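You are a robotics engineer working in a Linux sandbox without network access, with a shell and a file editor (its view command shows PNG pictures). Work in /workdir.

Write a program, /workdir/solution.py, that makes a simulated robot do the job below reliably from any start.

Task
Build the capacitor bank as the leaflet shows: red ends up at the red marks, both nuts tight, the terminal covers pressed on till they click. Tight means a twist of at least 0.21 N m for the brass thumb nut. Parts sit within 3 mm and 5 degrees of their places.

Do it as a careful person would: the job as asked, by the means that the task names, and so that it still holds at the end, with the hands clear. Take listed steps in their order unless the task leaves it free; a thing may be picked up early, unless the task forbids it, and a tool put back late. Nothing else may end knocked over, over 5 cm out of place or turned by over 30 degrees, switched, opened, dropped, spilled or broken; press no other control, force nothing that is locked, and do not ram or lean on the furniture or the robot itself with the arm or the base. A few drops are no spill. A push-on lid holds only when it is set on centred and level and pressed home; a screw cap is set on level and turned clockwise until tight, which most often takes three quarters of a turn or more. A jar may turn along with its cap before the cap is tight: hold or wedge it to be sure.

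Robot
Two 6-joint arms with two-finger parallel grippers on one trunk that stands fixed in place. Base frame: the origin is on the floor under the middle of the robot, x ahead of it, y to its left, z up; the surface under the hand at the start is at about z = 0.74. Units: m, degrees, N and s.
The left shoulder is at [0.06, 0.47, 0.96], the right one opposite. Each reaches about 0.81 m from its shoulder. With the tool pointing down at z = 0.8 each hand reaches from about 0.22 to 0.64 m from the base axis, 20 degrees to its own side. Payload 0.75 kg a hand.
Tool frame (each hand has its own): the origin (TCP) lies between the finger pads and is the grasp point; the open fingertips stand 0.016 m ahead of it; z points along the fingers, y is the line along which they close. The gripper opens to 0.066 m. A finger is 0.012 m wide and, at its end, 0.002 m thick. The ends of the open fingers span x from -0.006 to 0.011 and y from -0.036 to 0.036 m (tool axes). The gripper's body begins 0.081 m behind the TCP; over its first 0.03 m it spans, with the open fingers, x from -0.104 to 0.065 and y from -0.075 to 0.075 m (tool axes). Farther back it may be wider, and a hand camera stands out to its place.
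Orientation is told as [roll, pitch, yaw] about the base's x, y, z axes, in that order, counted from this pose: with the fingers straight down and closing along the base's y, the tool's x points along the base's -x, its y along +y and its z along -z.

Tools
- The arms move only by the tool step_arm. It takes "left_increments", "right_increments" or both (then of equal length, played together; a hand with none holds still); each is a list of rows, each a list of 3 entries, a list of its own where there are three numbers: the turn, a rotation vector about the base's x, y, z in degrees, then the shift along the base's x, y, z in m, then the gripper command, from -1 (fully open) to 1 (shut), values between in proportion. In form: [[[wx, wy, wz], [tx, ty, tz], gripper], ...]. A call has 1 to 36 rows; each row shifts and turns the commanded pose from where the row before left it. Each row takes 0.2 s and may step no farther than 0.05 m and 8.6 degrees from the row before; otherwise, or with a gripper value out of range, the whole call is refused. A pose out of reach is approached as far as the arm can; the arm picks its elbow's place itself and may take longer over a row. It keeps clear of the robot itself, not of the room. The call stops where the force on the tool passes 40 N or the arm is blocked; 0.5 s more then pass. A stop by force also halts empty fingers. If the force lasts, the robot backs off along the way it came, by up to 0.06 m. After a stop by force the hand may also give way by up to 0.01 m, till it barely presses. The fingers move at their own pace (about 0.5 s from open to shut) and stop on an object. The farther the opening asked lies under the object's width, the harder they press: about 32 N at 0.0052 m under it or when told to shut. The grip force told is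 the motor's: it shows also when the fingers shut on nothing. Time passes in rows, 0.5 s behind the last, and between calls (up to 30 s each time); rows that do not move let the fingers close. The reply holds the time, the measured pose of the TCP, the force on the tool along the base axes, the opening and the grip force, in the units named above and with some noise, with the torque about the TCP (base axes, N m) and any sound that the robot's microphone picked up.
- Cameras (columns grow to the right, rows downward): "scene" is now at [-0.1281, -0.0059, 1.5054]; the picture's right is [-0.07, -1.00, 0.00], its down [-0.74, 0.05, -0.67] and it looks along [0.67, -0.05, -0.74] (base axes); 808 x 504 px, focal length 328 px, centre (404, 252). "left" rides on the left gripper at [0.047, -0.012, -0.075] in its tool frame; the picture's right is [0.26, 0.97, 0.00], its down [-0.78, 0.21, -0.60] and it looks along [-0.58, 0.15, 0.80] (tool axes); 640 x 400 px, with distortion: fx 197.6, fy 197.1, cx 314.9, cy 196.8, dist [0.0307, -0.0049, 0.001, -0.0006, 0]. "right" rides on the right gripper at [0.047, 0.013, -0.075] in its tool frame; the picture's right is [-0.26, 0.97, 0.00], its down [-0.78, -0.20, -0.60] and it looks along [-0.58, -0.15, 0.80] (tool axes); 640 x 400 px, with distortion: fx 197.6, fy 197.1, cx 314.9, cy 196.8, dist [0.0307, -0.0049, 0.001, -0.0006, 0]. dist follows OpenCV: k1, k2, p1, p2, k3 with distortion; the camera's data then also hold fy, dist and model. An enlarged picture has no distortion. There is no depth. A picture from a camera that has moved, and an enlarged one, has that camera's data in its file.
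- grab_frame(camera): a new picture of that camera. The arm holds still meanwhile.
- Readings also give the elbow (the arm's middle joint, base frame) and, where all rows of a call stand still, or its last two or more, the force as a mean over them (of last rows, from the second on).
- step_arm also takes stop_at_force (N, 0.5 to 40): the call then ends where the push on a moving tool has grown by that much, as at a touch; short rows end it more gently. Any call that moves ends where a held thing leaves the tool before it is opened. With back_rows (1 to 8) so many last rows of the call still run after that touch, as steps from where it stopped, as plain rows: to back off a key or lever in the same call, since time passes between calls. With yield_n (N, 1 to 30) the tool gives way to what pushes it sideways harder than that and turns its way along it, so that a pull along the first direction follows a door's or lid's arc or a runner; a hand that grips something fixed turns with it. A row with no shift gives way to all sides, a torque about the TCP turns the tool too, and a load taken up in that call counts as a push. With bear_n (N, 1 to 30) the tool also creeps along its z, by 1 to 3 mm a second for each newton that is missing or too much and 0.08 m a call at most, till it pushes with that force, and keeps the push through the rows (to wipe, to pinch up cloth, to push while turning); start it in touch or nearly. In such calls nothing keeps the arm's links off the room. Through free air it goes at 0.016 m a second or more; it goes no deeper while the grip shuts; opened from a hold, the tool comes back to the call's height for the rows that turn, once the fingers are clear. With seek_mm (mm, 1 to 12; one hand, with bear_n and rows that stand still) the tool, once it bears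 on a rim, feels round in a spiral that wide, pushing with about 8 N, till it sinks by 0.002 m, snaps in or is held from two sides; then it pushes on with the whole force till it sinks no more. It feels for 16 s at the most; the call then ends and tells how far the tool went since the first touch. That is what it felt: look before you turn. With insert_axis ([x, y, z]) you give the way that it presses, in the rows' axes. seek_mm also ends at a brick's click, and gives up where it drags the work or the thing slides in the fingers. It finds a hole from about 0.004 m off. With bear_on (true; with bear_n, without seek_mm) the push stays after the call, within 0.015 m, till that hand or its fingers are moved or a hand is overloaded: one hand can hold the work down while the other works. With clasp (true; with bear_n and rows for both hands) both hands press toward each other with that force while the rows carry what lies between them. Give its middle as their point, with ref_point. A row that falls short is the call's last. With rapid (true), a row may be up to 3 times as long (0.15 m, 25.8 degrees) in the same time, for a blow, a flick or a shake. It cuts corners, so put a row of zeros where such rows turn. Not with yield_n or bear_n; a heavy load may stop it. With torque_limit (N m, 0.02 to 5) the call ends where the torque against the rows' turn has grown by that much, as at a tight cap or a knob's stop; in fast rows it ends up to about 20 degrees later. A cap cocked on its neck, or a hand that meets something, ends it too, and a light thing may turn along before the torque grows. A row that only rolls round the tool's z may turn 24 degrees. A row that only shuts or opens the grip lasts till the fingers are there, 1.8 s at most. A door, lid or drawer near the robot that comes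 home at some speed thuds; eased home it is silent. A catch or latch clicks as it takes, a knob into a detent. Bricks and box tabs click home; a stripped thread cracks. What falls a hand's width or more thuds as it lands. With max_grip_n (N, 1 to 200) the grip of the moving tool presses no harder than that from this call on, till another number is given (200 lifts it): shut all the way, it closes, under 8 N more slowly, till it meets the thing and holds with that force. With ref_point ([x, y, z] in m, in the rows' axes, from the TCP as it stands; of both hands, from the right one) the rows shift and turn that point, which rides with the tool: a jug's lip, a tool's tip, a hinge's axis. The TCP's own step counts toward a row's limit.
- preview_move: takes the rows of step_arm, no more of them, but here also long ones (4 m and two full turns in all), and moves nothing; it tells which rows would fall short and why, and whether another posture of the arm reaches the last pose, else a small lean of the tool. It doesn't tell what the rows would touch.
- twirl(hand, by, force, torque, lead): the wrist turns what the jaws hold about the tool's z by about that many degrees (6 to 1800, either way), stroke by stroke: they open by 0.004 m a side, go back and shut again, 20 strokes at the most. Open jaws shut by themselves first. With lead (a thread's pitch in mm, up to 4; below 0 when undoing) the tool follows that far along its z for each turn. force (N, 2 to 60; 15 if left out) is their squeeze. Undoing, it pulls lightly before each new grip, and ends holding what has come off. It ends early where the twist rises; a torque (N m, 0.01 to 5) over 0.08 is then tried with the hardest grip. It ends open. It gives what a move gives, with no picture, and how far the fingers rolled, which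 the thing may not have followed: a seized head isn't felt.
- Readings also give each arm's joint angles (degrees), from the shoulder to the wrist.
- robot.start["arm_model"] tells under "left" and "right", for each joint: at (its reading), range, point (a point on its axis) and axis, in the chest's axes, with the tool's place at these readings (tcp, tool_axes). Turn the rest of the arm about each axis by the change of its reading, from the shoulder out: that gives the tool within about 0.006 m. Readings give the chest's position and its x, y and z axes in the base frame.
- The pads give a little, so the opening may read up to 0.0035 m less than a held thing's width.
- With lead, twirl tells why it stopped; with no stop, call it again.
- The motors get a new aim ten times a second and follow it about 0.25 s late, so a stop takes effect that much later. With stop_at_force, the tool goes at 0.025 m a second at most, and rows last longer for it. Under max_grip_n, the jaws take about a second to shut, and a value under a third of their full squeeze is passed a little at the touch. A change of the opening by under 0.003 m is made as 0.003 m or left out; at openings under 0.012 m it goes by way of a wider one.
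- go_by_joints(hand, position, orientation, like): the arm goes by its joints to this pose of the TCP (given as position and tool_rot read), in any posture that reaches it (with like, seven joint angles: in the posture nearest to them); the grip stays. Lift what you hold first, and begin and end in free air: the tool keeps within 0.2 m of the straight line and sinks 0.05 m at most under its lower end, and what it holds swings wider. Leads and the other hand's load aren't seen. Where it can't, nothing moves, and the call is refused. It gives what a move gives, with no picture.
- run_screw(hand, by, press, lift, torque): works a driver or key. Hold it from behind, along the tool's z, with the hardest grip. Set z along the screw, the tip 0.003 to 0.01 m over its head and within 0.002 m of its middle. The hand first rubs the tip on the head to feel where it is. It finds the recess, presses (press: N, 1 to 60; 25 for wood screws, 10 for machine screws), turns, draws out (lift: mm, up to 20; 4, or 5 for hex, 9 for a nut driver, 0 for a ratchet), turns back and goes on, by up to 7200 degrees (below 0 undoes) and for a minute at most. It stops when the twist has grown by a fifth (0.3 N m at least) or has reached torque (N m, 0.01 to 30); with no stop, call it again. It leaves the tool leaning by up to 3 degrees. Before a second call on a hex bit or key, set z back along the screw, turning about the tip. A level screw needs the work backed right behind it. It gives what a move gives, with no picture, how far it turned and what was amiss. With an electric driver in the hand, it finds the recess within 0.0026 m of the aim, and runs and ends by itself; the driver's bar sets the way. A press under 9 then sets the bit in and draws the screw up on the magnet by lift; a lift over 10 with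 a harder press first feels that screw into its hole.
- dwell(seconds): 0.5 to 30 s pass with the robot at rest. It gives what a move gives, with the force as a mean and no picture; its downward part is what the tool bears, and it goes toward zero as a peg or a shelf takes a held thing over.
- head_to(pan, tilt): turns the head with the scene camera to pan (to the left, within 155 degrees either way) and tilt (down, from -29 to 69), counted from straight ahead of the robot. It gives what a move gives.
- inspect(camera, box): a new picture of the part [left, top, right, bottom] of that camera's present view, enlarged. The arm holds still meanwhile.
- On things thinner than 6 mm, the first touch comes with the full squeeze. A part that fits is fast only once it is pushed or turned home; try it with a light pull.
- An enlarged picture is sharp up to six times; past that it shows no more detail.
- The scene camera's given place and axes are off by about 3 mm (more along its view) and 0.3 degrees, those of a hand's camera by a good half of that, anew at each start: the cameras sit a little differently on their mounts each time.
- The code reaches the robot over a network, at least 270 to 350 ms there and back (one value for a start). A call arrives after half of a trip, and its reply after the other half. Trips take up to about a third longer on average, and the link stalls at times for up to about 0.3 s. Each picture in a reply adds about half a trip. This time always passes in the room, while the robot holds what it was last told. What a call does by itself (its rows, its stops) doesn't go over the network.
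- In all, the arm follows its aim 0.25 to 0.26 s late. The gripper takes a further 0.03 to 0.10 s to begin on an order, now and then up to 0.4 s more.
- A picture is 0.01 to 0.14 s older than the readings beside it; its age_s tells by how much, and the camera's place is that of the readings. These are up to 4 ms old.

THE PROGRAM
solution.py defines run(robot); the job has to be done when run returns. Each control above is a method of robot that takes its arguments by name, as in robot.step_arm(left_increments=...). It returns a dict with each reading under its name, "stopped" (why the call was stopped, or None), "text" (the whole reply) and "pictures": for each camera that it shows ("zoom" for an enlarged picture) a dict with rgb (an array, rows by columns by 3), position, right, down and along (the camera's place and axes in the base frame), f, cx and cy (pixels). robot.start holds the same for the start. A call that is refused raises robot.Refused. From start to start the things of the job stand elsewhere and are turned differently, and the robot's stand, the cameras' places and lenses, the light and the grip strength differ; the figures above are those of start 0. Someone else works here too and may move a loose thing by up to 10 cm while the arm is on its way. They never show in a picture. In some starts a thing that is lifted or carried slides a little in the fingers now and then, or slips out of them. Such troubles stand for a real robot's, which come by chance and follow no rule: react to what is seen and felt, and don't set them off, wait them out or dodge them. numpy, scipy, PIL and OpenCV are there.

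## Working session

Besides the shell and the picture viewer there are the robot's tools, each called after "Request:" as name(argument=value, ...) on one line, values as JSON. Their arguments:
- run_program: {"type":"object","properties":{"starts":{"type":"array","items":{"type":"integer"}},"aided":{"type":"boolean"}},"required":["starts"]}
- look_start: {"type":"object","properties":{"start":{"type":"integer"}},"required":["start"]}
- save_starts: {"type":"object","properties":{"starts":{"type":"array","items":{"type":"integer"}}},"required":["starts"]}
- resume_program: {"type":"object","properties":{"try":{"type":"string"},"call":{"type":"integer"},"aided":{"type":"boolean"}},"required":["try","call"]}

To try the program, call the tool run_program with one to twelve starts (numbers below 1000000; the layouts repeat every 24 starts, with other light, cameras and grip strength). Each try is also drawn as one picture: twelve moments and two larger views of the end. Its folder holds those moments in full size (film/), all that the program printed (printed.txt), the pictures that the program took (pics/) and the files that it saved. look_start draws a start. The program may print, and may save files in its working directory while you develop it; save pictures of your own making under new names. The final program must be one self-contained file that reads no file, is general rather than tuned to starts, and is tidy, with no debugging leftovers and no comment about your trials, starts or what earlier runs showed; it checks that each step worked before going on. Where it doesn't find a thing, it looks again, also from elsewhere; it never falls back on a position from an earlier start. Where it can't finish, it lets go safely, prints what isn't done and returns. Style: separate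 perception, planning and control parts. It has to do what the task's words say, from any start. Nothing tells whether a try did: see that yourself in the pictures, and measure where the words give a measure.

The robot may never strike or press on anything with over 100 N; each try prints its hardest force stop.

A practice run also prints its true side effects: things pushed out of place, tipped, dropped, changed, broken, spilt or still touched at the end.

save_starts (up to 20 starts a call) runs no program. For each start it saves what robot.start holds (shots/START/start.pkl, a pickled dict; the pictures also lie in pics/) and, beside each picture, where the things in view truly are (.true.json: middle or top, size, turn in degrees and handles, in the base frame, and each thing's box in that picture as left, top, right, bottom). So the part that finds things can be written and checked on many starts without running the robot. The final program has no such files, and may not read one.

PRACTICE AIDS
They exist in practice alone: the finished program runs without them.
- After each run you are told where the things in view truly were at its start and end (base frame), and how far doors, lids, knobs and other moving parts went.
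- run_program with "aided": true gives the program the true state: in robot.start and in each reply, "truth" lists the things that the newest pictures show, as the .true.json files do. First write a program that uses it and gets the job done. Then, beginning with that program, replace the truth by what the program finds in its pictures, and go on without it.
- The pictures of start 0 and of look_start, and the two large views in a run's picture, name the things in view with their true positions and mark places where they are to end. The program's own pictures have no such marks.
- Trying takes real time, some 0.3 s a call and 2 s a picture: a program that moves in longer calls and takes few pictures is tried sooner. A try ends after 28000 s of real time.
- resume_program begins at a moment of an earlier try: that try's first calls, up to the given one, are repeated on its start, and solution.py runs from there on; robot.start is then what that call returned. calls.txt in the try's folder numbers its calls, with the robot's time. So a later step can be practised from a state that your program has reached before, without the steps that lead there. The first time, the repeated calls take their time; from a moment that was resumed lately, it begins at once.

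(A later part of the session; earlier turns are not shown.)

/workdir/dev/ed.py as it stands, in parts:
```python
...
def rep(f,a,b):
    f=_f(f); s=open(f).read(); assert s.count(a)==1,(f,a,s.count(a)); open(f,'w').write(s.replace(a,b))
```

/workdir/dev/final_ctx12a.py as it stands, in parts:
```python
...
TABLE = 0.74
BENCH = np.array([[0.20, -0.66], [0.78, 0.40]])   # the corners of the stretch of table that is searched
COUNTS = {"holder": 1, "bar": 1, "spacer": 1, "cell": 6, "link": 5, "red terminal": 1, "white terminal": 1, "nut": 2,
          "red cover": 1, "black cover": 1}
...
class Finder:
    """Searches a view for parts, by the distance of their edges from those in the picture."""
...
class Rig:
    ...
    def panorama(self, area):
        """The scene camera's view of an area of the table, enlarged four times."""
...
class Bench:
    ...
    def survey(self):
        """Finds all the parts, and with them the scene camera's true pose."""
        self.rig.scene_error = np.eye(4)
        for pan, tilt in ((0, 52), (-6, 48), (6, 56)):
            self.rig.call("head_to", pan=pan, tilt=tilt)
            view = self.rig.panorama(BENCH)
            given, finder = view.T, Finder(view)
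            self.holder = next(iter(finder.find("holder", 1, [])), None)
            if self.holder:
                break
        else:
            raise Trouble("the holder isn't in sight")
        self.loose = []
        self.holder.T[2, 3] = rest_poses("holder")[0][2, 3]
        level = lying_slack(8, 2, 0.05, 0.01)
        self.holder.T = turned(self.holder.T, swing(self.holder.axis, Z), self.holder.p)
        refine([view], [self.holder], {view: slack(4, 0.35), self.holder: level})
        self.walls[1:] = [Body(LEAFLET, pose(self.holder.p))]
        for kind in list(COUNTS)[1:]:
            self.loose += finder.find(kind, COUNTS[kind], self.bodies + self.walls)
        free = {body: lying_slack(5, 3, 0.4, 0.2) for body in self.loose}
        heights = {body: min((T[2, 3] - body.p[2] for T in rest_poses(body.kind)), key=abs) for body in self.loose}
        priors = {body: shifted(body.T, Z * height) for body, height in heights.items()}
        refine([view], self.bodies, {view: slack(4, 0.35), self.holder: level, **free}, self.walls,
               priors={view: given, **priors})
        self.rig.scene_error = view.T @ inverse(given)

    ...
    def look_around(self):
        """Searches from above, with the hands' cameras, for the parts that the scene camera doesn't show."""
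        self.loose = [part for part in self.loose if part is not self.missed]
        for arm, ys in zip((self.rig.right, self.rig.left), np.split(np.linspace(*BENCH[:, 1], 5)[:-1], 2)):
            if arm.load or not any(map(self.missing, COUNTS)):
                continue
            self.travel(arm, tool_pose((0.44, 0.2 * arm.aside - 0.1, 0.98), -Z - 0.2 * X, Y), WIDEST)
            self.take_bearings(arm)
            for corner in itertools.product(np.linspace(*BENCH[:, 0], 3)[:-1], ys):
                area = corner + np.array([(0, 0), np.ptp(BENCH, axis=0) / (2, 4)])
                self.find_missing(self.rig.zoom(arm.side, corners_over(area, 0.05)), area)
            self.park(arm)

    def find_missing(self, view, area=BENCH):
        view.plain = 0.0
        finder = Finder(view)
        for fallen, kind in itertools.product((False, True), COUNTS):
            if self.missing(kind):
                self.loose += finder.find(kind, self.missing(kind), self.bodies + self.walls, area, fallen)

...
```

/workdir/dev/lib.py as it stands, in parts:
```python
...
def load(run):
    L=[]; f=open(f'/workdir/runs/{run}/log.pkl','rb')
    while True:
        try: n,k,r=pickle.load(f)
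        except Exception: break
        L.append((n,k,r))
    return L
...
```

View /workdir/runs/042_start41/o0643_survey.jpg

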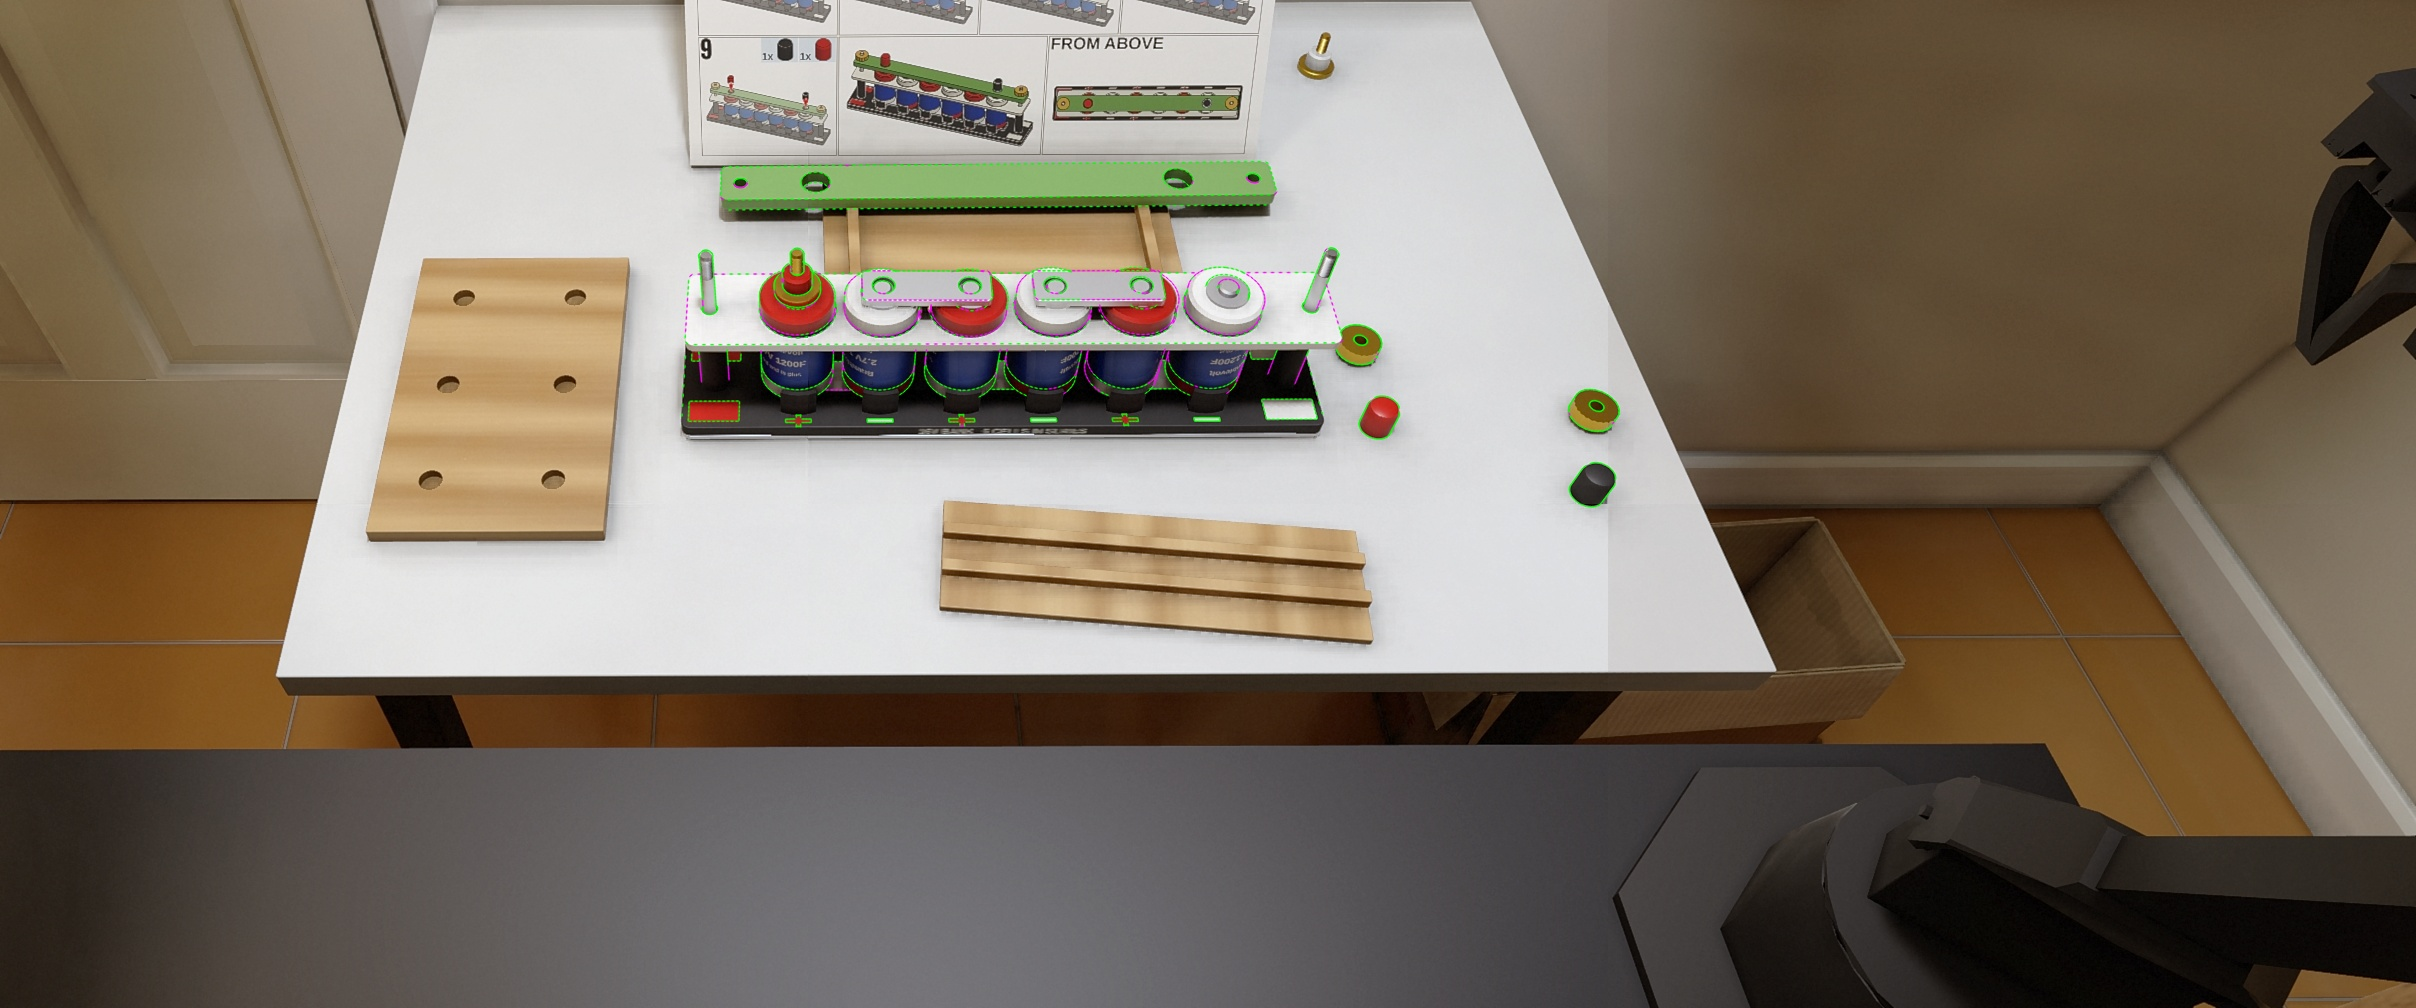

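```bash
cd /workdir/dev; PYTHONPATH=. python3 - <<'P'
from ed import *
rep('25','''BENCH = np.array([[0.20, -0.66], [0.78, 0.40]])   # the corners of the stretch of table that is searched
''','''BENCH = np.array([[0.20, -0.66], [0.78, 0.40]])   # the corners of the stretch of table that is searched first
WIDER = BENCH + [(0, -0.02), (0.12, 0.1)]         # and of that searched for a part that has been moved or lost
''')
rep('70','''        view = self.rig.panorama(BENCH)
        finder = Finder(view)
        if not self.track''','''        view = self.rig.panorama(WIDER)
        finder = Finder(view)
        if not self.track''')
rep('70','np.split(np.linspace(*BENCH[:, 1], 5)[:-1], 2)','np.split(np.linspace(*WIDER[:, 1], 5)[:-1], 2)')
rep('70','itertools.product(np.linspace(*BENCH[:, 0], 3)[:-1], ys)','itertools.product(np.linspace(*WIDER[:, 0], 3)[:-1], ys)')
rep('70','np.ptp(BENCH, axis=0)','np.ptp(WIDER, axis=0)')
rep('70','def find_missing(self, view, area=BENCH)','def find_missing(self, view, area=WIDER)')
P
sed -n 1,215p src/50_grips.py; sed -n 84,128p src/75_work.py
```

```text
# ======================================================================================
# Planning: the leaflet's steps, and how to hold each part
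# ======================================================================================

class Place:
    """Where a part belongs in the holder's frame, how deep it sinks in its guides, and what it is slipped over."""

    def __init__(self, name, kind, y, z, depth, over=(), rest=0, R=np.eye(3)):
        self.name, self.kind, self.T, self.depth = name, kind, pose((0, y * MM, z * MM), R), depth * MM
        self.rest = rest * MM   # how far above its place the part stops, till it is screwed or pressed down
        self.leeway = 0.0 if depth else 3 * MM   # a place without guides need not be met exactly
        self.over, self.part = over, None
        self.twists = []   # of a nut: the most that the wrist felt in each stroke, once the nut was down


def leaflet():
    cells = [Place(f"cell {k + 1}", "cell", y, 45, 8, R=end_frame((-1) ** k)[:3, :3]) for k, y in enumerate(SLOTS)]
    red, white = (Place(kind, kind, SLOTS[k], 85, 4.5, [cells[k]])
                  for kind, k in (("red terminal", 0), ("white terminal", 5)))
    return [*(Place(f"bottom link {k + 1}", "link", SLOTS[2 * k] - 26, 2.5, 4.5) for k in range(3)),
            *cells,
            Place("spacer", "spacer", 0, 67, 54),
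            *(Place(f"top link {k // 2 + 1}", "link", SLOTS[k] - 26, 87.5, 4.5, cells[k:k + 2]) for k in (1, 3)),
            red, white,
            Place("clamp bar", "bar", 0, 95, 28),
            *(Place(f"nut {k + 1}", "nut", y, 100, 18, rest=8) for k, y in enumerate(POSTS[::-1])),
            Place("red cover", "red cover", SLOTS[0], 102.5, 16, [red]),
            Place("black cover", "black cover", SLOTS[5], 102.5, 16, [white])]


def shelves(kind):
    """The spots on the half-built bank where a small part can be set down, for the other hand to take it."""
    if kind.endswith("terminal"):
        return [Place(f"{kind} on a link", kind, y, 90, 0) for y in (-52, 52)]
    if kind == "nut" or kind.endswith("cover"):
        return [Place(f"{kind} on the bar", kind, y, 100, 0) for y in (-80, -40, 0, 40, 80)]
    return []


TIP = 16.3 * MM   # from the tool's origin to the fingertips
WIDEST = 66 * MM
FINGERS_DOWN = np.diag([-1.0, 1, -1])   # the tool's axes from which the robot counts roll, pitch and yaw
# By a kind's last word, in millimetres: the width gripped, the height of the pinch, the lowest height of a fingertip.
PINCH = {"link": (23.8, 0, -1.8), "spacer": (58, 0, -7), "bar": (34, 0, -10), "terminal": (18, 11, 7.2),
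         "nut": (27.1, 8.4, 2.5), "cover": (20, 11, 6), "cell": (46, 26, 12)}


def width_of(kind):
    return PINCH[kind.split()[-1]][0] * MM


def gape(kind):
    """The opening with which the fingers come down on a part."""
    return min(width_of(kind) + (9 if kind == "bar" else 14) * MM, WIDEST)


def tool_pose(p, forward, closing):
    forward = unit(forward)
    closing = unit(closing - np.dot(closing, forward) * forward)
    return pose(p, np.array([np.cross(closing, forward), closing, forward]).T)


def spins(kind):
    """The turns about its own axis that leave a part as it is."""
    return [pose(R=about(2, a * DEG)) for a in range(0, 360, 180 if kind in PLATES else 15)]


def guides(part):
    """The points of a part that meet its guides first."""
    low, high = part.shape.bounds
    ends = {"link": 0.03, "spacer": 0.184, "bar": 0.184}.get(part.kind, 0)
    return carry(part.T, [(0, y, (low if part.axis[2] > 0 else high)[2]) for y in {-ends, ends}])


def grips_from_above(kind, underside=-1.0):
    """Tool poses in an upright part's frame, each with a cost. The fingertips stay above a height in that frame.

    A round part's axis crosses the pads well behind their tips, or it would be squeezed out. The hand may lean
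    along the pads, lean across them on the bar, and take a plate a little off its middle.
    """
    width, height, lowest = np.array(PINCH[kind.split()[-1]]) * MM
    height, lowest = height + 7 * MM * (kind not in PLATES + ("cell",)), max(lowest, underside + 0.7 * MM)
    leans = np.arange(-35, 36, 5) * DEG
    tilts = np.array([-20, -15, -10, 0, 10, 15, 20] if kind == "bar" else [0]) * DEG
    offsets = np.array([-40, -26, -13, 0, 13, 26, 40] if kind in LONG else [-7, 0, 7] if kind == "link" else [0]) * MM
    for lean, tilt, offset in itertools.product(leans, tilts, offsets):
        T = pose((0, offset, height), about(1, tilt) @ about(0, lean)) @ tool_pose((0, 0, 0), -Z, X)
        corner = abs(T[2, 0]) * 6 * MM + abs(T[2, 1]) * width / 2
        reach = (height - lowest - corner) / -T[2, 2] if kind != "cell" else height - lowest
        cost = (lean / (22 * DEG)) ** 2 + (tilt / (15 * DEG)) ** 2 + (offset / (20 * MM)) ** 2
        yield cost, T @ pose(Z * (reach - TIP))


def end_frame(end):
    """A cell's frame turned so that its z points to an end (1 red, -1 white)."""
    return pose(R=np.eye(3) if end > 0 else UPSIDE_DOWN)


def grips_on_lying(cell, end):
    """Tool poses on a lying cell that leave one end free for the other hand, each with a cost."""
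    way = end * cell.axis
    across = unit(np.cross(way, Z))
    for lean, tilt, side in itertools.product(np.arange(0, 51, 10) * DEG, np.arange(-36, 37, 6) * DEG, (1, -1)):
        R = turn(way * tilt) @ turn(across * lean)
        T = tool_pose(cell.p - 10 * MM * way, R @ -Z, R @ across * side)
        yield ((lean - 10 * DEG) / (35 * DEG)) ** 2 + (tilt / (16 * DEG)) ** 2, T @ pose(Z * (5.5 * MM - TIP))


def has_fallen(part):
    """Whether a terminal, a nut or a cover doesn't stand on its base."""
    return part.kind not in PLATES + ("cell",) and part.axis[2] < 0.9


def grips_on_fallen(part):
    """Tool poses that pinch a fallen part across its axis. The nearer to a grip from its top, the less they cost."""
    _, height, lowest = np.array(PINCH[part.kind.split()[-1]]) * MM
    across, corners = np.cross(part.axis, Z), np.array([(-6 * MM, 0, TIP), (6 * MM, 0, TIP)])
    closings = unit([across, -across]) if size(across) > 0.5 else [spin[:3, 0] for spin in spins(part.kind)]
    for closing, lean in itertools.product(closings, np.arange(-48, 49, 4) * DEG):
        T = tool_pose(carry(part.T, Z * height), turn(closing * lean) @ -Z, closing) @ pose(Z * (6 * MM - TIP))
        T = shifted(T, part.axis * max(lowest - carry(inverse(part.T) @ T, corners)[:, 2].min(), 0))
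        T = shifted(T, Z * max(TABLE + MM - carry(T, corners)[:, 2].min(), 0))
        yield angle(T[:3, 2], -part.axis) / (2 * DEG), T


def backed(T, distance, toward=None):
    """A tool pose drawn back between the pads: along the fingers, or as nearly toward a direction as may be."""
    way = -T[:3, 2] if toward is None else unit(toward - (toward @ T[:3, 1]) * T[:3, 1])
    return shifted(T, way * distance)


def strain(arm, T):
    """How awkward a pose is for an arm: infinite out of reach."""
    q = arm.calibration.joints(T)
    if arm.chain.ease(q) < 0:
        return np.inf
    q = q / DEG
    stretch = (max(64 - q[2], 0) / 20) ** 2 + (max(52 - q[2], 0) / 5) ** 2 + (max(q[1] - 62, 0) / 3) ** 2
    return stretch + (max(35 - q[4], q[4] - 108, 0) / 15) ** 2 + (q[3] / 120) ** 2 + (q[5] / 150) ** 4


def crowding(arm, room, T, opening, floor=TABLE + 0.015, spare=0.0):
    """How close to other things a hand comes at a pose: infinite if it has no room to spare."""
    hand, *fingers, forearm, _ = arm_bodies(arm.calibration, arm.calibration.joints(T), opening)
    gaps = room.clearance([hand, forearm], floor) - spare, room.clearance(fingers, 0) - spare
    if gaps[0] < 0.001 or gaps[1] < -0.0015:
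        return np.inf
    return (max(0.016 - gaps[0], 0) / 0.008) ** 2 + (max(0.005 - gaps[1], 0) / 0.004) ** 2


def cheapest(options, surcharge):
    """Of (cost, option) pairs, that with the least cost + surcharge(option). The cost is infinite if none will do."""
    best = np.inf, None
    for cost, option in sorted(options, key=lambda pair: pair[0]):
        if cost >= best[0]:
            break
        total = cost + surcharge(option)
        if total < best[0]:
            best = total, option
    return best


def best_stance(arm, room, options, opening, rise):
    """Of (cost, tool pose) pairs, the best to come down on from rise above."""
    options = [(cost + (strain(arm, T) + strain(arm, shifted(T, Z * rise))) / 2, T) for cost, T in options]
    gaps = 0.004, rise / 2
    return cheapest(options, lambda T: max(crowding(arm, room, backed(T, gap, Z), opening) for gap in gaps))


def stances(kind, T, grip):
    """The tool poses that hold a part at pose T with one grip."""
    return [(0, T @ spin @ grip) for spin in spins(kind)]


def upright(T):
    """The same body's frame with its z upward."""
    return T @ end_frame(T[2, 2])


def plan_carry(arm, room, part, goal, rise):
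    """The cost of taking an upright part to a goal with one hand, and the tool's pose to pick it up."""
    width, picks = width_of(part.kind), {}

    def both_ends(option):
        number, grip = option
        cost, picks[number] = best_stance(arm, room, stances(part.kind, upright(part.T), grip), gape(part.kind), 0.045)
        if goal is None or cost == np.inf:
            return cost
        return cost + 1.5 * best_stance(arm, room, stances(part.kind, goal, grip), width + 0.006, rise)[0]

    grips = grips_from_above(part.kind, TABLE - part.p[2])
    cost, option = cheapest([(cost, (k, grip)) for k, (cost, grip) in enumerate(grips)], both_ends)
    return cost, picks[option[0]] if option else None


def plan_cell(placer, helper, room, cell, goal):
    """The cost of bringing a cell to the hand that puts it in at a goal, the hand to pick it up, and its pose."""
    top = np.sign(goal[2, 2])
    if abs(cell.axis[2]) > 0.7:
        ways = ((helper, None, 0), (placer, None, 40)) if cell.axis[2] * top < 0 else \
            ((placer, upright(goal), 3), (helper, upright(goal), 3), (helper, None, 60))
        options = [(extra, arm, plan_carry(arm, room, cell, target, 0.03)) for arm, target, extra in ways]
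    else:
        options = [(extra, arm, best_stance(arm, room, grips_on_lying(cell, end * top), gape("cell"), 0.045))
                   for arm, end, extra in ((helper, 1, 5), (helper, -1, 17), (placer, -1, 15), (placer, 1, 30))]
    return min(((cost + extra, arm, tool) for extra, arm, (cost, tool) in options), key=lambda option: option[0])


def placing_grips(arm, room, goal):
    """The grips, in a cell's frame, by which a hand can put it in at a goal, each with a cost. The best come first."""
    costs = [(cost + 1.5 * best_stance(arm, room, stances("cell", upright(goal), grip), 0.052, 0.03)[0],
              end_frame(goal[2, 2]) @ grip) for cost, grip in grips_from_above("cell")]
    return sorted(costs, key=lambda pair: pair[0])


            note("  feel", tw(twist_between(goal, arm.T)))  #DEV
            if stuck >= 2 and before - goal[2, 3] < 0.005:
                break
        self.unsettle()
        if self.take_bearings(arm) and stuck >= 2:
            note("floor", (goal[2, 3] - arm.T[2, 3]) * 1e3, arm.calibration.errors[6:9] * 1e3)  #DEV
            arm.calibration.learn_height(arm.q, goal[2, 3] - arm.T[2, 3])

    def feel_floor(self, arm):
        """Touches the holder's floor, if the arm reaches it with ease."""
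        goal = tool_pose(carry(self.holder.T, (0, 0.104 * arm.aside, TIP)), -Z, X * arm.aside)
        if strain(arm, goal) > 4:
            return
        self.travel(arm, shifted(goal, Z * 0.03), 0.012)
        self.take_bearings(arm)
        for gap in (0.012, 0.005):
            arm.steer(shifted(goal, Z * gap))
        self.feel(arm, goal)
        arm.glide(shifted(goal, Z * 0.03), free=False)

    def grasp(self, arm, part, grip, toward, doubt):
        """Closes in on a part from a direction and grips it. doubt(mm) gives the part's slack."""
        for gaps, off in (((0.018,), 4), ((0.007, 0.002, 0), 1.5)):
            if not self.sight(arm.side, part, doubt(off)):
                self.missed = part
                raise Trouble(f"the {part.kind} isn't where it was")
            for gap in gaps:
                arm.steer(backed(part.T @ grip, gap, toward))
                note("  down", gap, tw(twist_between(backed(part.T @ grip, gap, toward), arm.T)))  #DEV
        for attempt in range(8):
            miss, leeway = arm.T[:3, 3] - (part.T @ grip)[:3, 3], (1 + 0.35 * max(attempt - 1, 0)) * MM
            if size(miss[:2]) < 1.2 * leeway and abs(miss[2]) < (1.5 if part.kind == "cell" else 0.7) * leeway:
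                break
            arm.steer(part.T @ grip)
            note("  again", tw(twist_between(part.T @ grip, arm.T)))  #DEV
        else:
            raise Trouble(f"the fingers don't come to the {part.kind}")
        hold = inverse(arm.T) @ part.T
        arm.set_grip(1.0)
        note("grasp", part.kind, arm.opening * 1e3, arm.force, tw(twist_between(part.T @ grip, arm.T)))  #DEV
        if abs(arm.opening - width_of(part.kind)) > 5 * MM:
            raise Trouble(f"the fingers missed the {part.kind}")
        arm.load, arm.hold = part, shifted(hold, -Y * (hold[1, 3] - inverse(grip)[1, 3]))

    def check_way_up(self, arm, part):
```

```bash
cd /workdir/dev; sed -n 1,75p src/40_arm.py; sed -n 215,312p src/50_grips.py | grep -n "def plan_laying" -A25; cat dry.py | head -30
```

```text
# ======================================================================================
# Planning: the arm's kinematics and how it truly stands
# ======================================================================================

def about(axis, a):
    c, s = np.cos(a), np.sin(a)
    i, j = (axis + 1) % 3, (axis + 2) % 3
    R = np.eye(3)
    R[i, i], R[i, j], R[j, i], R[j, j] = c, -s, s, c
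    return R


class Chain:
    """The six joints of an arm: waist, shoulder, elbow, forearm roll, wrist pitch, wrist roll."""

    UPPER, BENT, FORE, HAND = np.hypot(0.0596, 0.3), np.arctan2(0.0596, 0.3), 0.3, 0.1998
    TOOL = about(1, np.pi / 2)
    LOW = np.array([-150, -95, 2, -168, 3, -168]) * DEG
    HIGH = np.array([150, 70, 170, 168, 124, 168]) * DEG

    def __init__(self, shoulder):
        self.shoulder = np.array(shoulder, float)

    def unfold(self, q):
        """The tool's pose, the elbow, the wrist and the joints' axes."""
        waist = about(2, q[0])
        elbow = self.shoulder + self.UPPER * (waist @ about(1, q[1] + self.BENT))[:, 2]
        forearm = waist @ about(1, q[1] + q[2] - np.pi / 2)
        wrist = elbow + self.FORE * forearm[:, 0]
        pitched = forearm @ about(0, q[3]) @ about(1, q[4])
        T = pose(wrist + self.HAND * pitched[:, 0], pitched @ about(0, q[5]) @ self.TOOL)
        return T, elbow, wrist, np.array([Z, waist[:, 1], waist[:, 1], forearm[:, 0], pitched[:, 1], pitched[:, 0]])

    def pose(self, q):
        return self.unfold(q)[0]

    def rates(self, q):
        """The tool's twist for a unit turn of each joint, as columns."""
        T, elbow, wrist, axes = self.unfold(q)
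        pivots = np.array([self.shoulder, self.shoulder, elbow, wrist, wrist, wrist])
        return np.vstack([np.cross(axes, T[:3, 3] - pivots).T, axes.T])

    def joints(self, T):
        """The joint angles for a pose; out of reach, those of the arm stretched toward it."""
        way = T[:3, 3] - self.HAND * T[:3, 2] - self.shoulder
        bend = np.arccos(np.clip((way @ way - self.UPPER ** 2 - self.FORE ** 2) / (2 * self.UPPER * self.FORE), -1, 1))
        tilt = np.arctan2(size(way[:2]), way[2]) \
            - np.arctan2(self.FORE * np.sin(bend), self.UPPER + self.FORE * np.cos(bend))
        waist = np.arctan2(way[1], way[0])
        M = (about(2, waist) @ about(1, tilt + bend - np.pi / 2)).T @ T[:3, :3] @ self.TOOL.T
        return np.array([waist, tilt - self.BENT, bend + self.BENT, np.arctan2(M[1, 0], -M[2, 0]),
                         np.arccos(np.clip(M[0, 0], -1, 1)), np.arctan2(M[0, 1], M[0, 2])])

    def ease(self, q):
        """How far the joints are from their ends, from a straight elbow and from a straight wrist."""
        return min((q - self.LOW).min(), (self.HIGH - q).min(), q[2] - self.BENT - 12 * DEG, q[4] - 14 * DEG)


class Calibration:
    """What the pictures have taught about an arm: the errors of its joints, its camera's mount and its stand."""

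    SPREAD = np.r_[np.array([1.0, 0.6, 0.7, 2.5, 1.8, 2.2]) * DEG, [1.7 * MM] * 3, [0.2 * DEG] * 3,
                   np.array([9, 7, 5]) * MM, [0.4 * DEG] * 3]
    DRIFT = np.r_[[0] * 3, [0.06 * DEG] * 3, [0] * 6, [0.4 * MM] * 3, [0] * 3]   # in 0.1 m of travel

    def __init__(self, chain, mount):
        self.chain, self.given_mount = chain, mount
        self.errors, self.doubt = np.zeros(18), np.diag(self.SPREAD ** 2)

    @property
    def stand(self):
        return shifted(turned(np.eye(4), turn(self.errors[15:]), self.chain.shoulder), self.errors[12:15])

    @property
    def mount(self):
64:def plan_laying(arm, room, vacated):
65-    """The tool's pose to lay its load where a part lay before: as a like one lay there, or else on the bare table."""
66-    part, leaning, options = arm.load, [], []
67-    for pitch in () if part.kind in LONG else np.arange(-48, 49, 4) * DEG:
68-        T = pose(R=about(1, pitch) @ FINGERS_DOWN)
69-        lowest = carry(T @ arm.hold, part.shape.probes)[:, 2].min()
70-        leaning.append((laying_cost(part.kind, T @ arm.hold), shifted(T, Z * (TABLE - lowest))))
71-    for spot in vacated:
72-        if spot.kind == part.kind and not has_fallen(spot):
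73-            ends = [np.eye(4)] + [pose(R=UPSIDE_DOWN)] * (part.kind in PLATES + ("cell",))
74-            options += [option for end in ends for option in stances(part.kind, spot.T @ end, inverse(arm.hold))]
75-        if carry(spot.T, spot.shape.probes)[:, 2].min() < TABLE + 3 * MM:
76-            for (cost, T), yaw in itertools.product(leaning, np.arange(0, 360, 20) * DEG):
77-                T = pose(spot.p * (1, 1, 0), about(2, yaw)) @ T
78-                lengthwise = abs((T @ arm.hold)[:3, 2] @ unit((spot.p - arm.chain.shoulder) * (1, 1, 0)))
79-                options += [(5 + cost + 4 * lengthwise, T)] * (cost < 80)
80-
81-    def surcharge(T):
82-        free = room.clearance([Body(part.shape, T @ arm.hold)], 0) > 0.008
83-        return best_stance(arm, room, [(0, T)], width_of(part.kind) + 0.008, 0.04)[0] if free else np.inf
84-
85-    return cheapest([(cost + strain(arm, T), T) for cost, T in options], surcharge)[1]
86-
87-
88-def next_aim(landings, doubt=0.9 * MM, catch=1.0 * MM):
89-    """Where to aim beside a guide's believed place, given the offsets at which a part has caught on its rim."""
exec(open('/workdir/dev/lib.py').read())
# dry plan of the whole job on a surveyed state
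def dry(path,dy=0,dx=0):
    n,B=unpick(path); B.vacated=[]; B.places=leaflet(); B.rig.left.aside=1; B.rig.right.aside=-1
    for b in B.bodies+B.walls[1:]: b.T=shifted(b.T,(dx,dy,0))
    out=[]
    def pick(arm,part,tool):
        B.loose.remove(part); arm.load=part; arm.hold=inverse(tool)@part.T; out.append(f'{arm.side[0]}^{arm.calibration.joints(tool)[2]/DEG:.0f}')
    def put(arm,place,mf=None):
        c,tool=B.stance(arm,place,B.room())
        if tool is None: raise Trouble('no stance')
        part=arm.load; part.T=part.seat=tool@arm.hold; arm.load=None; B.seated.append(part); place.part=part
        out.append(f'{arm.side[0]}{"_" if place.depth else "~"}{arm.calibration.joints(tool)[2]/DEG:.0f}/{angle(tool[:3,2],-Z)/DEG:.0f}({c:.0f})')
    def pass_on(giver,placer,goal):
        taker,cell,room=B.rig.partner(giver),giver.load,B.room()
        plans=(plan_handover(giver,taker,room,grip)[1] for grip in passing_grips(taker,placer,room,goal))
        give,take=next(filter(None,plans),(None,None))
        if give is None: raise Trouble('no pass')
        taker.load,giver.load=cell,None; taker.hold=inverse(take)@give@giver.hold; out.append('>')
        if len(out)>200: raise Trouble('loop')
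        return taker
    B.pick,B.put,B.pass_on=pick,put,pass_on; B.click_on=lambda p:0
    for p in B.places:
        t=time.time(); out.append('| '+p.name.replace('bottom link','bl').replace('terminal','t'))
        try: B.fill(p)
        except Trouble as e: out.append(f'TROUBLE {e}'); break
        if time.time()-t>8: out.append(f'{time.time()-t:.0f}s')
    print(path,dx,dy,' '.join(out),flush=True)
    print('   floor',[round(strain(a,tool_pose(carry(B.holder.T,(0,0.104*np.sign(a.chain.shoulder[1]),TIP)),-Z,X*np.sign(a.chain.shoulder[1]))),1) for a in B.rig.arms.values()])
def first(run):
```

```bash
cd /workdir/dev; cat lib.py | head -30; python3 - <<'P'
import pickle
s=pickle.load(open('/workdir/shots/3/start.pkl','rb'))
for j in s['arm_model']['right']['joints'] if 'joints' in s['arm_model']['right'] else s['arm_model']['right']: print(j)
P
cd ../runs; grep -l "isn't where it was" */notes.txt | tr '\n' ' '; echo; grep -h "isn't where it was" 03[0-9]*/notes.txt 04*/notes.txt | sort | uniq -c | sort -rn | head -20; ls -d */ | wc -l
```

```text
# loads the current sources plus offline tools
import glob,pickle,json,sys,time
sys.path.insert(0,'/workdir/dev')
for _f in sorted(glob.glob('/workdir/dev/src/*.py')): exec(compile(open(_f).read(),_f,'exec'))
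exec(open('/workdir/dev/tools.py').read())
def load(run):
    L=[]; f=open(f'/workdir/runs/{run}/log.pkl','rb')
    while True:
        try: n,k,r=pickle.load(f)
        except Exception: break
        L.append((n,k,r))
    return L
def pic(r,c=None):
    p=r['pictures']; p=dict(p[c] if c else next(iter(p.values())))
    if p['rgb'].ndim<3: p['rgb']=cv2.imdecode(p['rgb'],1)
    return p
def tw(t): return np.round(np.r_[t[:3]*1e3,t[3:]/DEG],1)

def _ids():
    d={('shape',k):v for k,v in SHAPES.items()}; d.update({('f',k):v for k,v in FINGERS.items()})
    d.update({('g',k):v for k,v in globals().items() if isinstance(v,(type,Shape)) and k[0].isupper()}); d['robot',0]=None
    return d
def unpick(path):
    d=_ids()
    class U(pickle.Unpickler):
        def persistent_load(s,k): return d.get(tuple(k))
    return U(open(path if path.startswith('/') else '/workdir/runs/'+path,'rb')).load()
def load_case(path):
    c=unpick(path); c[0].rgb=cv2.imdecode(c[0].rgb,1).astype(np.float32)/200
    return c
at
range
point
axis
slides
tcp
tool_axes
016_start1/notes.txt 034_start11/notes.txt 034_start3/notes.txt 035_start2/notes.txt 035_start20/notes.txt 035_start8/notes.txt 037_start23/notes.txt 037_start8/notes.txt 040_start39/notes.txt 040_start44/notes.txt 040_start47/notes.txt 042_start41/notes.txt 
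      1 [976] TROUBLE the nut isn't where it was
      1 [958] TROUBLE the nut isn't where it was
      1 [940] TROUBLE the nut isn't where it was
      1 [904] TROUBLE the red terminal isn't where it was
      1 [868] TROUBLE the nut isn't where it was
      1 [850] TROUBLE the nut isn't where it was
      1 [830] TROUBLE the nut isn't where it was
      1 [812] TROUBLE the nut isn't where it was
      1 [811] TROUBLE the nut isn't where it was
      1 [794] TROUBLE the nut isn't where it was
      1 [749] TROUBLE the nut isn't where it was
      1 [628] TROUBLE the white terminal isn't where it was
      1 [392] TROUBLE the cell isn't where it was
      1 [254] TROUBLE the cell isn't where it was
      1 [231] TROUBLE the cell isn't where it was
      1 [1327] TROUBLE the nut isn't where it was
      1 [1309] TROUBLE the nut isn't where it was
      1 [1291] TROUBLE the nut isn't where it was
      1 [1134] TROUBLE the red cover isn't where it was
84
```

```bash
cd /workdir/dev; python3 - <<'P'
import pickle
s=pickle.load(open('/workdir/shots/3/start.pkl','rb'))
print(s['arm_model']['right']['range'],s['arm_model']['right']['at'])
P
sed -n 1,200p src/60_control.py | grep -n "def \|HIGH\|ease" ; grep -n "def glide" -B2 -A32 src/60_control.py;  grep -n "def steer" -A26 src/60_control.py; grep -n "def follow" -A26 src/60_control.py
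```

```text
[[-175.0, 175.0], [-104.0, 70.0], [0.0, 0.0], [2.0, 178.0], [-175.0, 175.0], [-105.0, 126.0], [-175.0, 175.0]] [40.5, 7.1, 0.0, 81.25, -0.01, 92.33, 40.37]
9:def camera_pose(picture):
14:def read_pose(reply, side):
19:def grip_command(opening):
30:    def __init__(self, rig, side):
44:    def T(self):
47:    def take(self, reply):
52:    def stands_at(self, read):
58:    def bodies(self, q=None, opening=None):
64:    def lead(self, q, heading):
72:    def recall_command(self):
80:    def anchor(self):
91:    def row(self, T):
98:    def between(self, start, goal, pace):
109:    def send(self, poses):
120:    def follow(self, postures, pace=0.03, free=True):
148:    def line(self, goal):
154:    def glide(self, goal, free=True):
157:    def steer(self, goal, points=None, free=True):
169:    def press(self, point, newtons):
176:    def roll(self, to, pace=22 * DEG):
183:    def relax(self):
187:    def set_grip(self, grip):
195:    def __init__(self, robot):
152-        return [self.calibration.joints(nudged(self.T, way * k / count)) for k in range(1, count + 1)]
153-
154:    def glide(self, goal, free=True):
155-        self.follow(self.line(goal), 0.01, free)
156-
157-    def steer(self, goal, points=None, free=True):
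158-        """A short, exact move that places some points. A joint rests where its jolt would do more harm than good."""
159-        whole, rates = self.calibration.joints(goal) - self.q, self.chain.rates(self.q)
160-        ways = (carry(self.T, [Z * TIP]) if points is None else points) - self.T[:3, 3]
161-        effect = np.vstack([(rates[:3] + np.cross(rates[3:].T, way).T) * [[1], [1], [0.35]] for way in ways]
162-                           + [rates[3:] * 0.03])
163-        harm = (np.linalg.norm(effect, axis=0) * JOLT) ** 2
164-        steps = [np.linalg.lstsq(effect * moving, effect @ whole, rcond=None)[0] * moving
165-                 for moving in itertools.product((0, 1), repeat=6)]
166-        step = min(steps, key=lambda step: size(effect @ (step - whole)) ** 2 + harm @ (step != 0))
167-        self.follow([self.q + step], 0.008 if size(goal[:3, 3] - self.T[:3, 3]) > 0.008 else 0.003, free)
168-
169-    def press(self, point, newtons):
170-        """Bears straight down at a point, from where the tool rests."""
171-        torques = -self.chain.rates(self.q).T @ np.r_[Z, np.cross(point - self.T[:3, 3], Z)] * newtons
172-        goal = self.q + self.lead(self.q, np.sign(torques)) + GIVE * torques
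173-        path = self.between(self.chain.joints(self.command), goal, 0.002)
174-        self.send([self.chain.pose(q) for q in path + [goal]])
175-
176-    def roll(self, to, pace=22 * DEG):
177-        """Turns only the last joint, to an angle."""
178-        sweep = to - self.chain.joints(self.command)[5]
179-        count = int(abs(sweep) / pace) + 1
180-        if self.send([self.command @ pose(R=about(2, sweep * min(k + 1, count) / count)) for k in range(count + 1)]):
181-            raise Trouble(f"the {self.side} wrist was stopped")
182-
183-    def relax(self):
184-        """Takes the strain off the joints."""
185-        self.follow([self.q], free=False)
186-
157:    def steer(self, goal, points=None, free=True):
158-        """A short, exact move that places some points. A joint rests where its jolt would do more harm than good."""
159-        whole, rates = self.calibration.joints(goal) - self.q, self.chain.rates(self.q)
160-        ways = (carry(self.T, [Z * TIP]) if points is None else points) - self.T[:3, 3]
161-        effect = np.vstack([(rates[:3] + np.cross(rates[3:].T, way).T) * [[1], [1], [0.35]] for way in ways]
162-                           + [rates[3:] * 0.03])
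163-        harm = (np.linalg.norm(effect, axis=0) * JOLT) ** 2
164-        steps = [np.linalg.lstsq(effect * moving, effect @ whole, rcond=None)[0] * moving
165-                 for moving in itertools.product((0, 1), repeat=6)]
166-        step = min(steps, key=lambda step: size(effect @ (step - whole)) ** 2 + harm @ (step != 0))
167-        self.follow([self.q + step], 0.008 if size(goal[:3, 3] - self.T[:3, 3]) > 0.008 else 0.003, free)
168-
169-    def press(self, point, newtons):
170-        """Bears straight down at a point, from where the tool rests."""
171-        torques = -self.chain.rates(self.q).T @ np.r_[Z, np.cross(point - self.T[:3, 3], Z)] * newtons
172-        goal = self.q + self.lead(self.q, np.sign(torques)) + GIVE * torques
173-        path = self.between(self.chain.joints(self.command), goal, 0.002)
174-        self.send([self.chain.pose(q) for q in path + [goal]])
175-
176-    def roll(self, to, pace=22 * DEG):
177-        """Turns only the last joint, to an angle."""
178-        sweep = to - self.chain.joints(self.command)[5]
179-        count = int(abs(sweep) / pace) + 1
180-        if self.send([self.command @ pose(R=about(2, sweep * min(k + 1, count) / count)) for k in range(count + 1)]):
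181-            raise Trouble(f"the {self.side} wrist was stopped")
182-
183-    def relax(self):
120:    def follow(self, postures, pace=0.03, free=True):
121-        """Moves through postures. In free air it learns from how far it falls short.
122-
123-        Tells whether it came through: a stretched arm can be stopped by its own friction, which reads as a force.
124-        """
125-        path, last = [self.chain.joints(self.command)], self.q
126-        for q in postures:
127-            heading = np.clip((q - last) / (0.06 * DEG), -1, 1)
128-            taken_up = last + self.lead(last, heading)
129-            if np.abs(taken_up - path[-1]).max() > 0.6 * DEG and free:
130-                path += self.between(path[-1], taken_up, 0.04)
131-            path += self.between(path[-1], q + self.lead(q, heading), pace)
132-            last = q
133-        if np.abs(path[-1] - path[-2]).max() > 1.2 * DEG:
134-            path[-1:] = [path[-2] + share * (path[-1] - path[-2]) for share in (0.55, 0.85, 1, 1)]
135-        stopped = self.send([self.chain.pose(q) for q in path[1:]])
136-        if stopped and "reach" not in stopped and not ("force" in stopped and self.q[2] < 55 * DEG):
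137-            raise Trouble(f"the {self.side} hand {'lost its load' if 'held' in stopped else 'met something'}")
138-        if free and np.abs(last - self.q).max() > 2.5 * DEG and not stopped:
139-            self.recall_command()
140-        elif free and not stopped:
141-            shares = np.clip([-heading, heading], 0, 1)
142-            shares[:, 3:] = 1
143-            shares[:, 1:3] *= np.sin(min(last[2] - self.chain.BENT, np.pi / 2))
144-            short = np.clip(last - self.q, -0.6 * DEG, 0.6 * DEG)
145-            self.trim = np.clip(self.trim + 0.4 * shares * short, -1.5 * DEG, 1.5 * DEG)
146-        return not stopped
```

```bash
cd /workdir/runs; for r in 034_start11 034_start3 035_start2 035_start20 035_start8 037_start23 037_start8 040_start39 040_start44 040_start47; do echo "== $r"; grep -n "isn't where it was" $r/notes.txt | head -1 | cut -d: -f1 | while read n; do head -$n $r/notes.txt | grep "] take \|] sight" | tail -2 | cut -c1-130; tail -n +$n $r/notes.txt | grep -m2 "TROUBLE\|] take " | cut -c1-130; done; done
```

```text
== 034_start11
[389] take 0.07981996986907755 left [0.55 0.18 0.79]
[392] sight left cell 0.47 384 [-2.2 -1.3 -0.4 -0.5 -0.5 -1.8] sd [0.1 0.  0.1 0.  0.  3.8]
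[392] TROUBLE the cell isn't where it was
[407] take 0.0962184889914752 left [0.55 0.18 0.79]
== 034_start3
[1131] take 1.4302206783527258 right [ 0.35 -0.28  0.74]
[1134] sight right red cover 0.04 116 [ 4.1 -2.4  0.  -0.   0.  -0. ] sd [0.2 0.1 0.1 0.2 0.2 4. ]
[1134] TROUBLE the red cover isn't where it was
[1148] take 1.6716786721056716 right [ 0.29 -0.35  0.74]
== 035_start2
[937] take 2.591881366572136 right [0.36 0.1  0.75]
[940] sight right nut 0.44 128 [-0.5 -2.2 -0.1 -0.2  0.2 -1.6] sd [0.1 0.1 0.1 0.2 0.2 1.2]
[940] TROUBLE the nut isn't where it was
[955] take 2.664614139832729 right [0.36 0.1  0.75]
== 035_start20
[229] sight left cell 0.56 251 [-1.1  1.9  0.2 -0.   0.   0.2] sd [0.  0.  0.1 0.2 0.2 0.1]
[231] sight left cell 0.35 243 [-0.4  0.6  0.2 -0.   0.  -0.2] sd [0.  0.  0.1 0.2 0.2 0.1]
[231] TROUBLE the cell isn't where it was
[246] take 5.035693841015322 left [0.3  0.29 0.76]
== 035_start8
[1288] take 2.6363831058605762 right [0.31 0.1  0.75]
[1291] sight right nut 0.36 129 [ 1.3 -2.7  0.1  0.1 -0.   5.6] sd [0.1 0.1 0.1 0.2 0.2 0.9]
[1291] TROUBLE the nut isn't where it was
[1306] take 2.7323005345033846 right [0.31 0.1  0.75]
== 037_start23
[792] sight left nut 0.57 129 [-0.8  2.3 -0.1 -0.  -0.1 -1.2] sd [0.1 0.1 0.1 0.2 0.2 1.8]
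[794] sight left nut 0.39 126 [-0.4  0.9 -0.   0.   0.  -0.1] sd [0.1 0.1 0.1 0.2 0.2 1.5]
[794] TROUBLE the nut isn't where it was
[809] take 1.580712497214465 left [ 0.41 -0.    0.85]
== 037_start8
[250] take 8.45464130327749e-05 left [0.47 0.23 0.79]
[254] sight left cell 0.07 373 [-0.4 -0.2  1.1 -0.6  0.  -0.2] sd [0.2 0.2 0.4 0.3 0.3 3.9]
[254] TROUBLE the cell isn't where it was
[269] take 0.0054668899231636835 left [0.55 0.23 0.79]
== 040_start39
[748] sight right nut 0.02 166 [-7.7 -1.1  0.  -0.   0.  -0. ] sd [ 0.1  0.3  0.1  0.2  0.2 12. ]
[749] sight right nut 0.01 126 [-1.1  1.5  0.  -0.  -0.   0. ] sd [0.5 0.3 0.1 0.2 0.2 4. ]
[749] TROUBLE the nut isn't where it was
[764] take 3.9200436629732622 right [ 0.31 -0.31  0.74]
== 040_start44
[901] take 2.7782444326709346 right [ 0.56 -0.35  0.74]
[904] sight right red terminal 0.01 308 [ 0.2 -1.2 -0.  -0.   0.   0. ] sd [0.1 0.2 0.1 0.2 0.2 4. ]
[904] TROUBLE the red terminal isn't where it was
[919] take 2.9957988983916612 right [ 0.46 -0.37  0.74]
== 040_start47
[810] sight right nut 0.03 166 [-4.6 -6.  -0.  -0.  -0.   0. ] sd [ 0.4  0.5  0.1  0.2  0.2 12. ]
[811] sight right nut 0.00 129 [-0.1  0.1  0.  -0.  -0.  -0. ] sd [4.  4.  0.2 0.2 0.2 4. ]
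[811] TROUBLE the nut isn't where it was
[826] take 3.480651595911376 right [ 0.48 -0.37  0.74]
```

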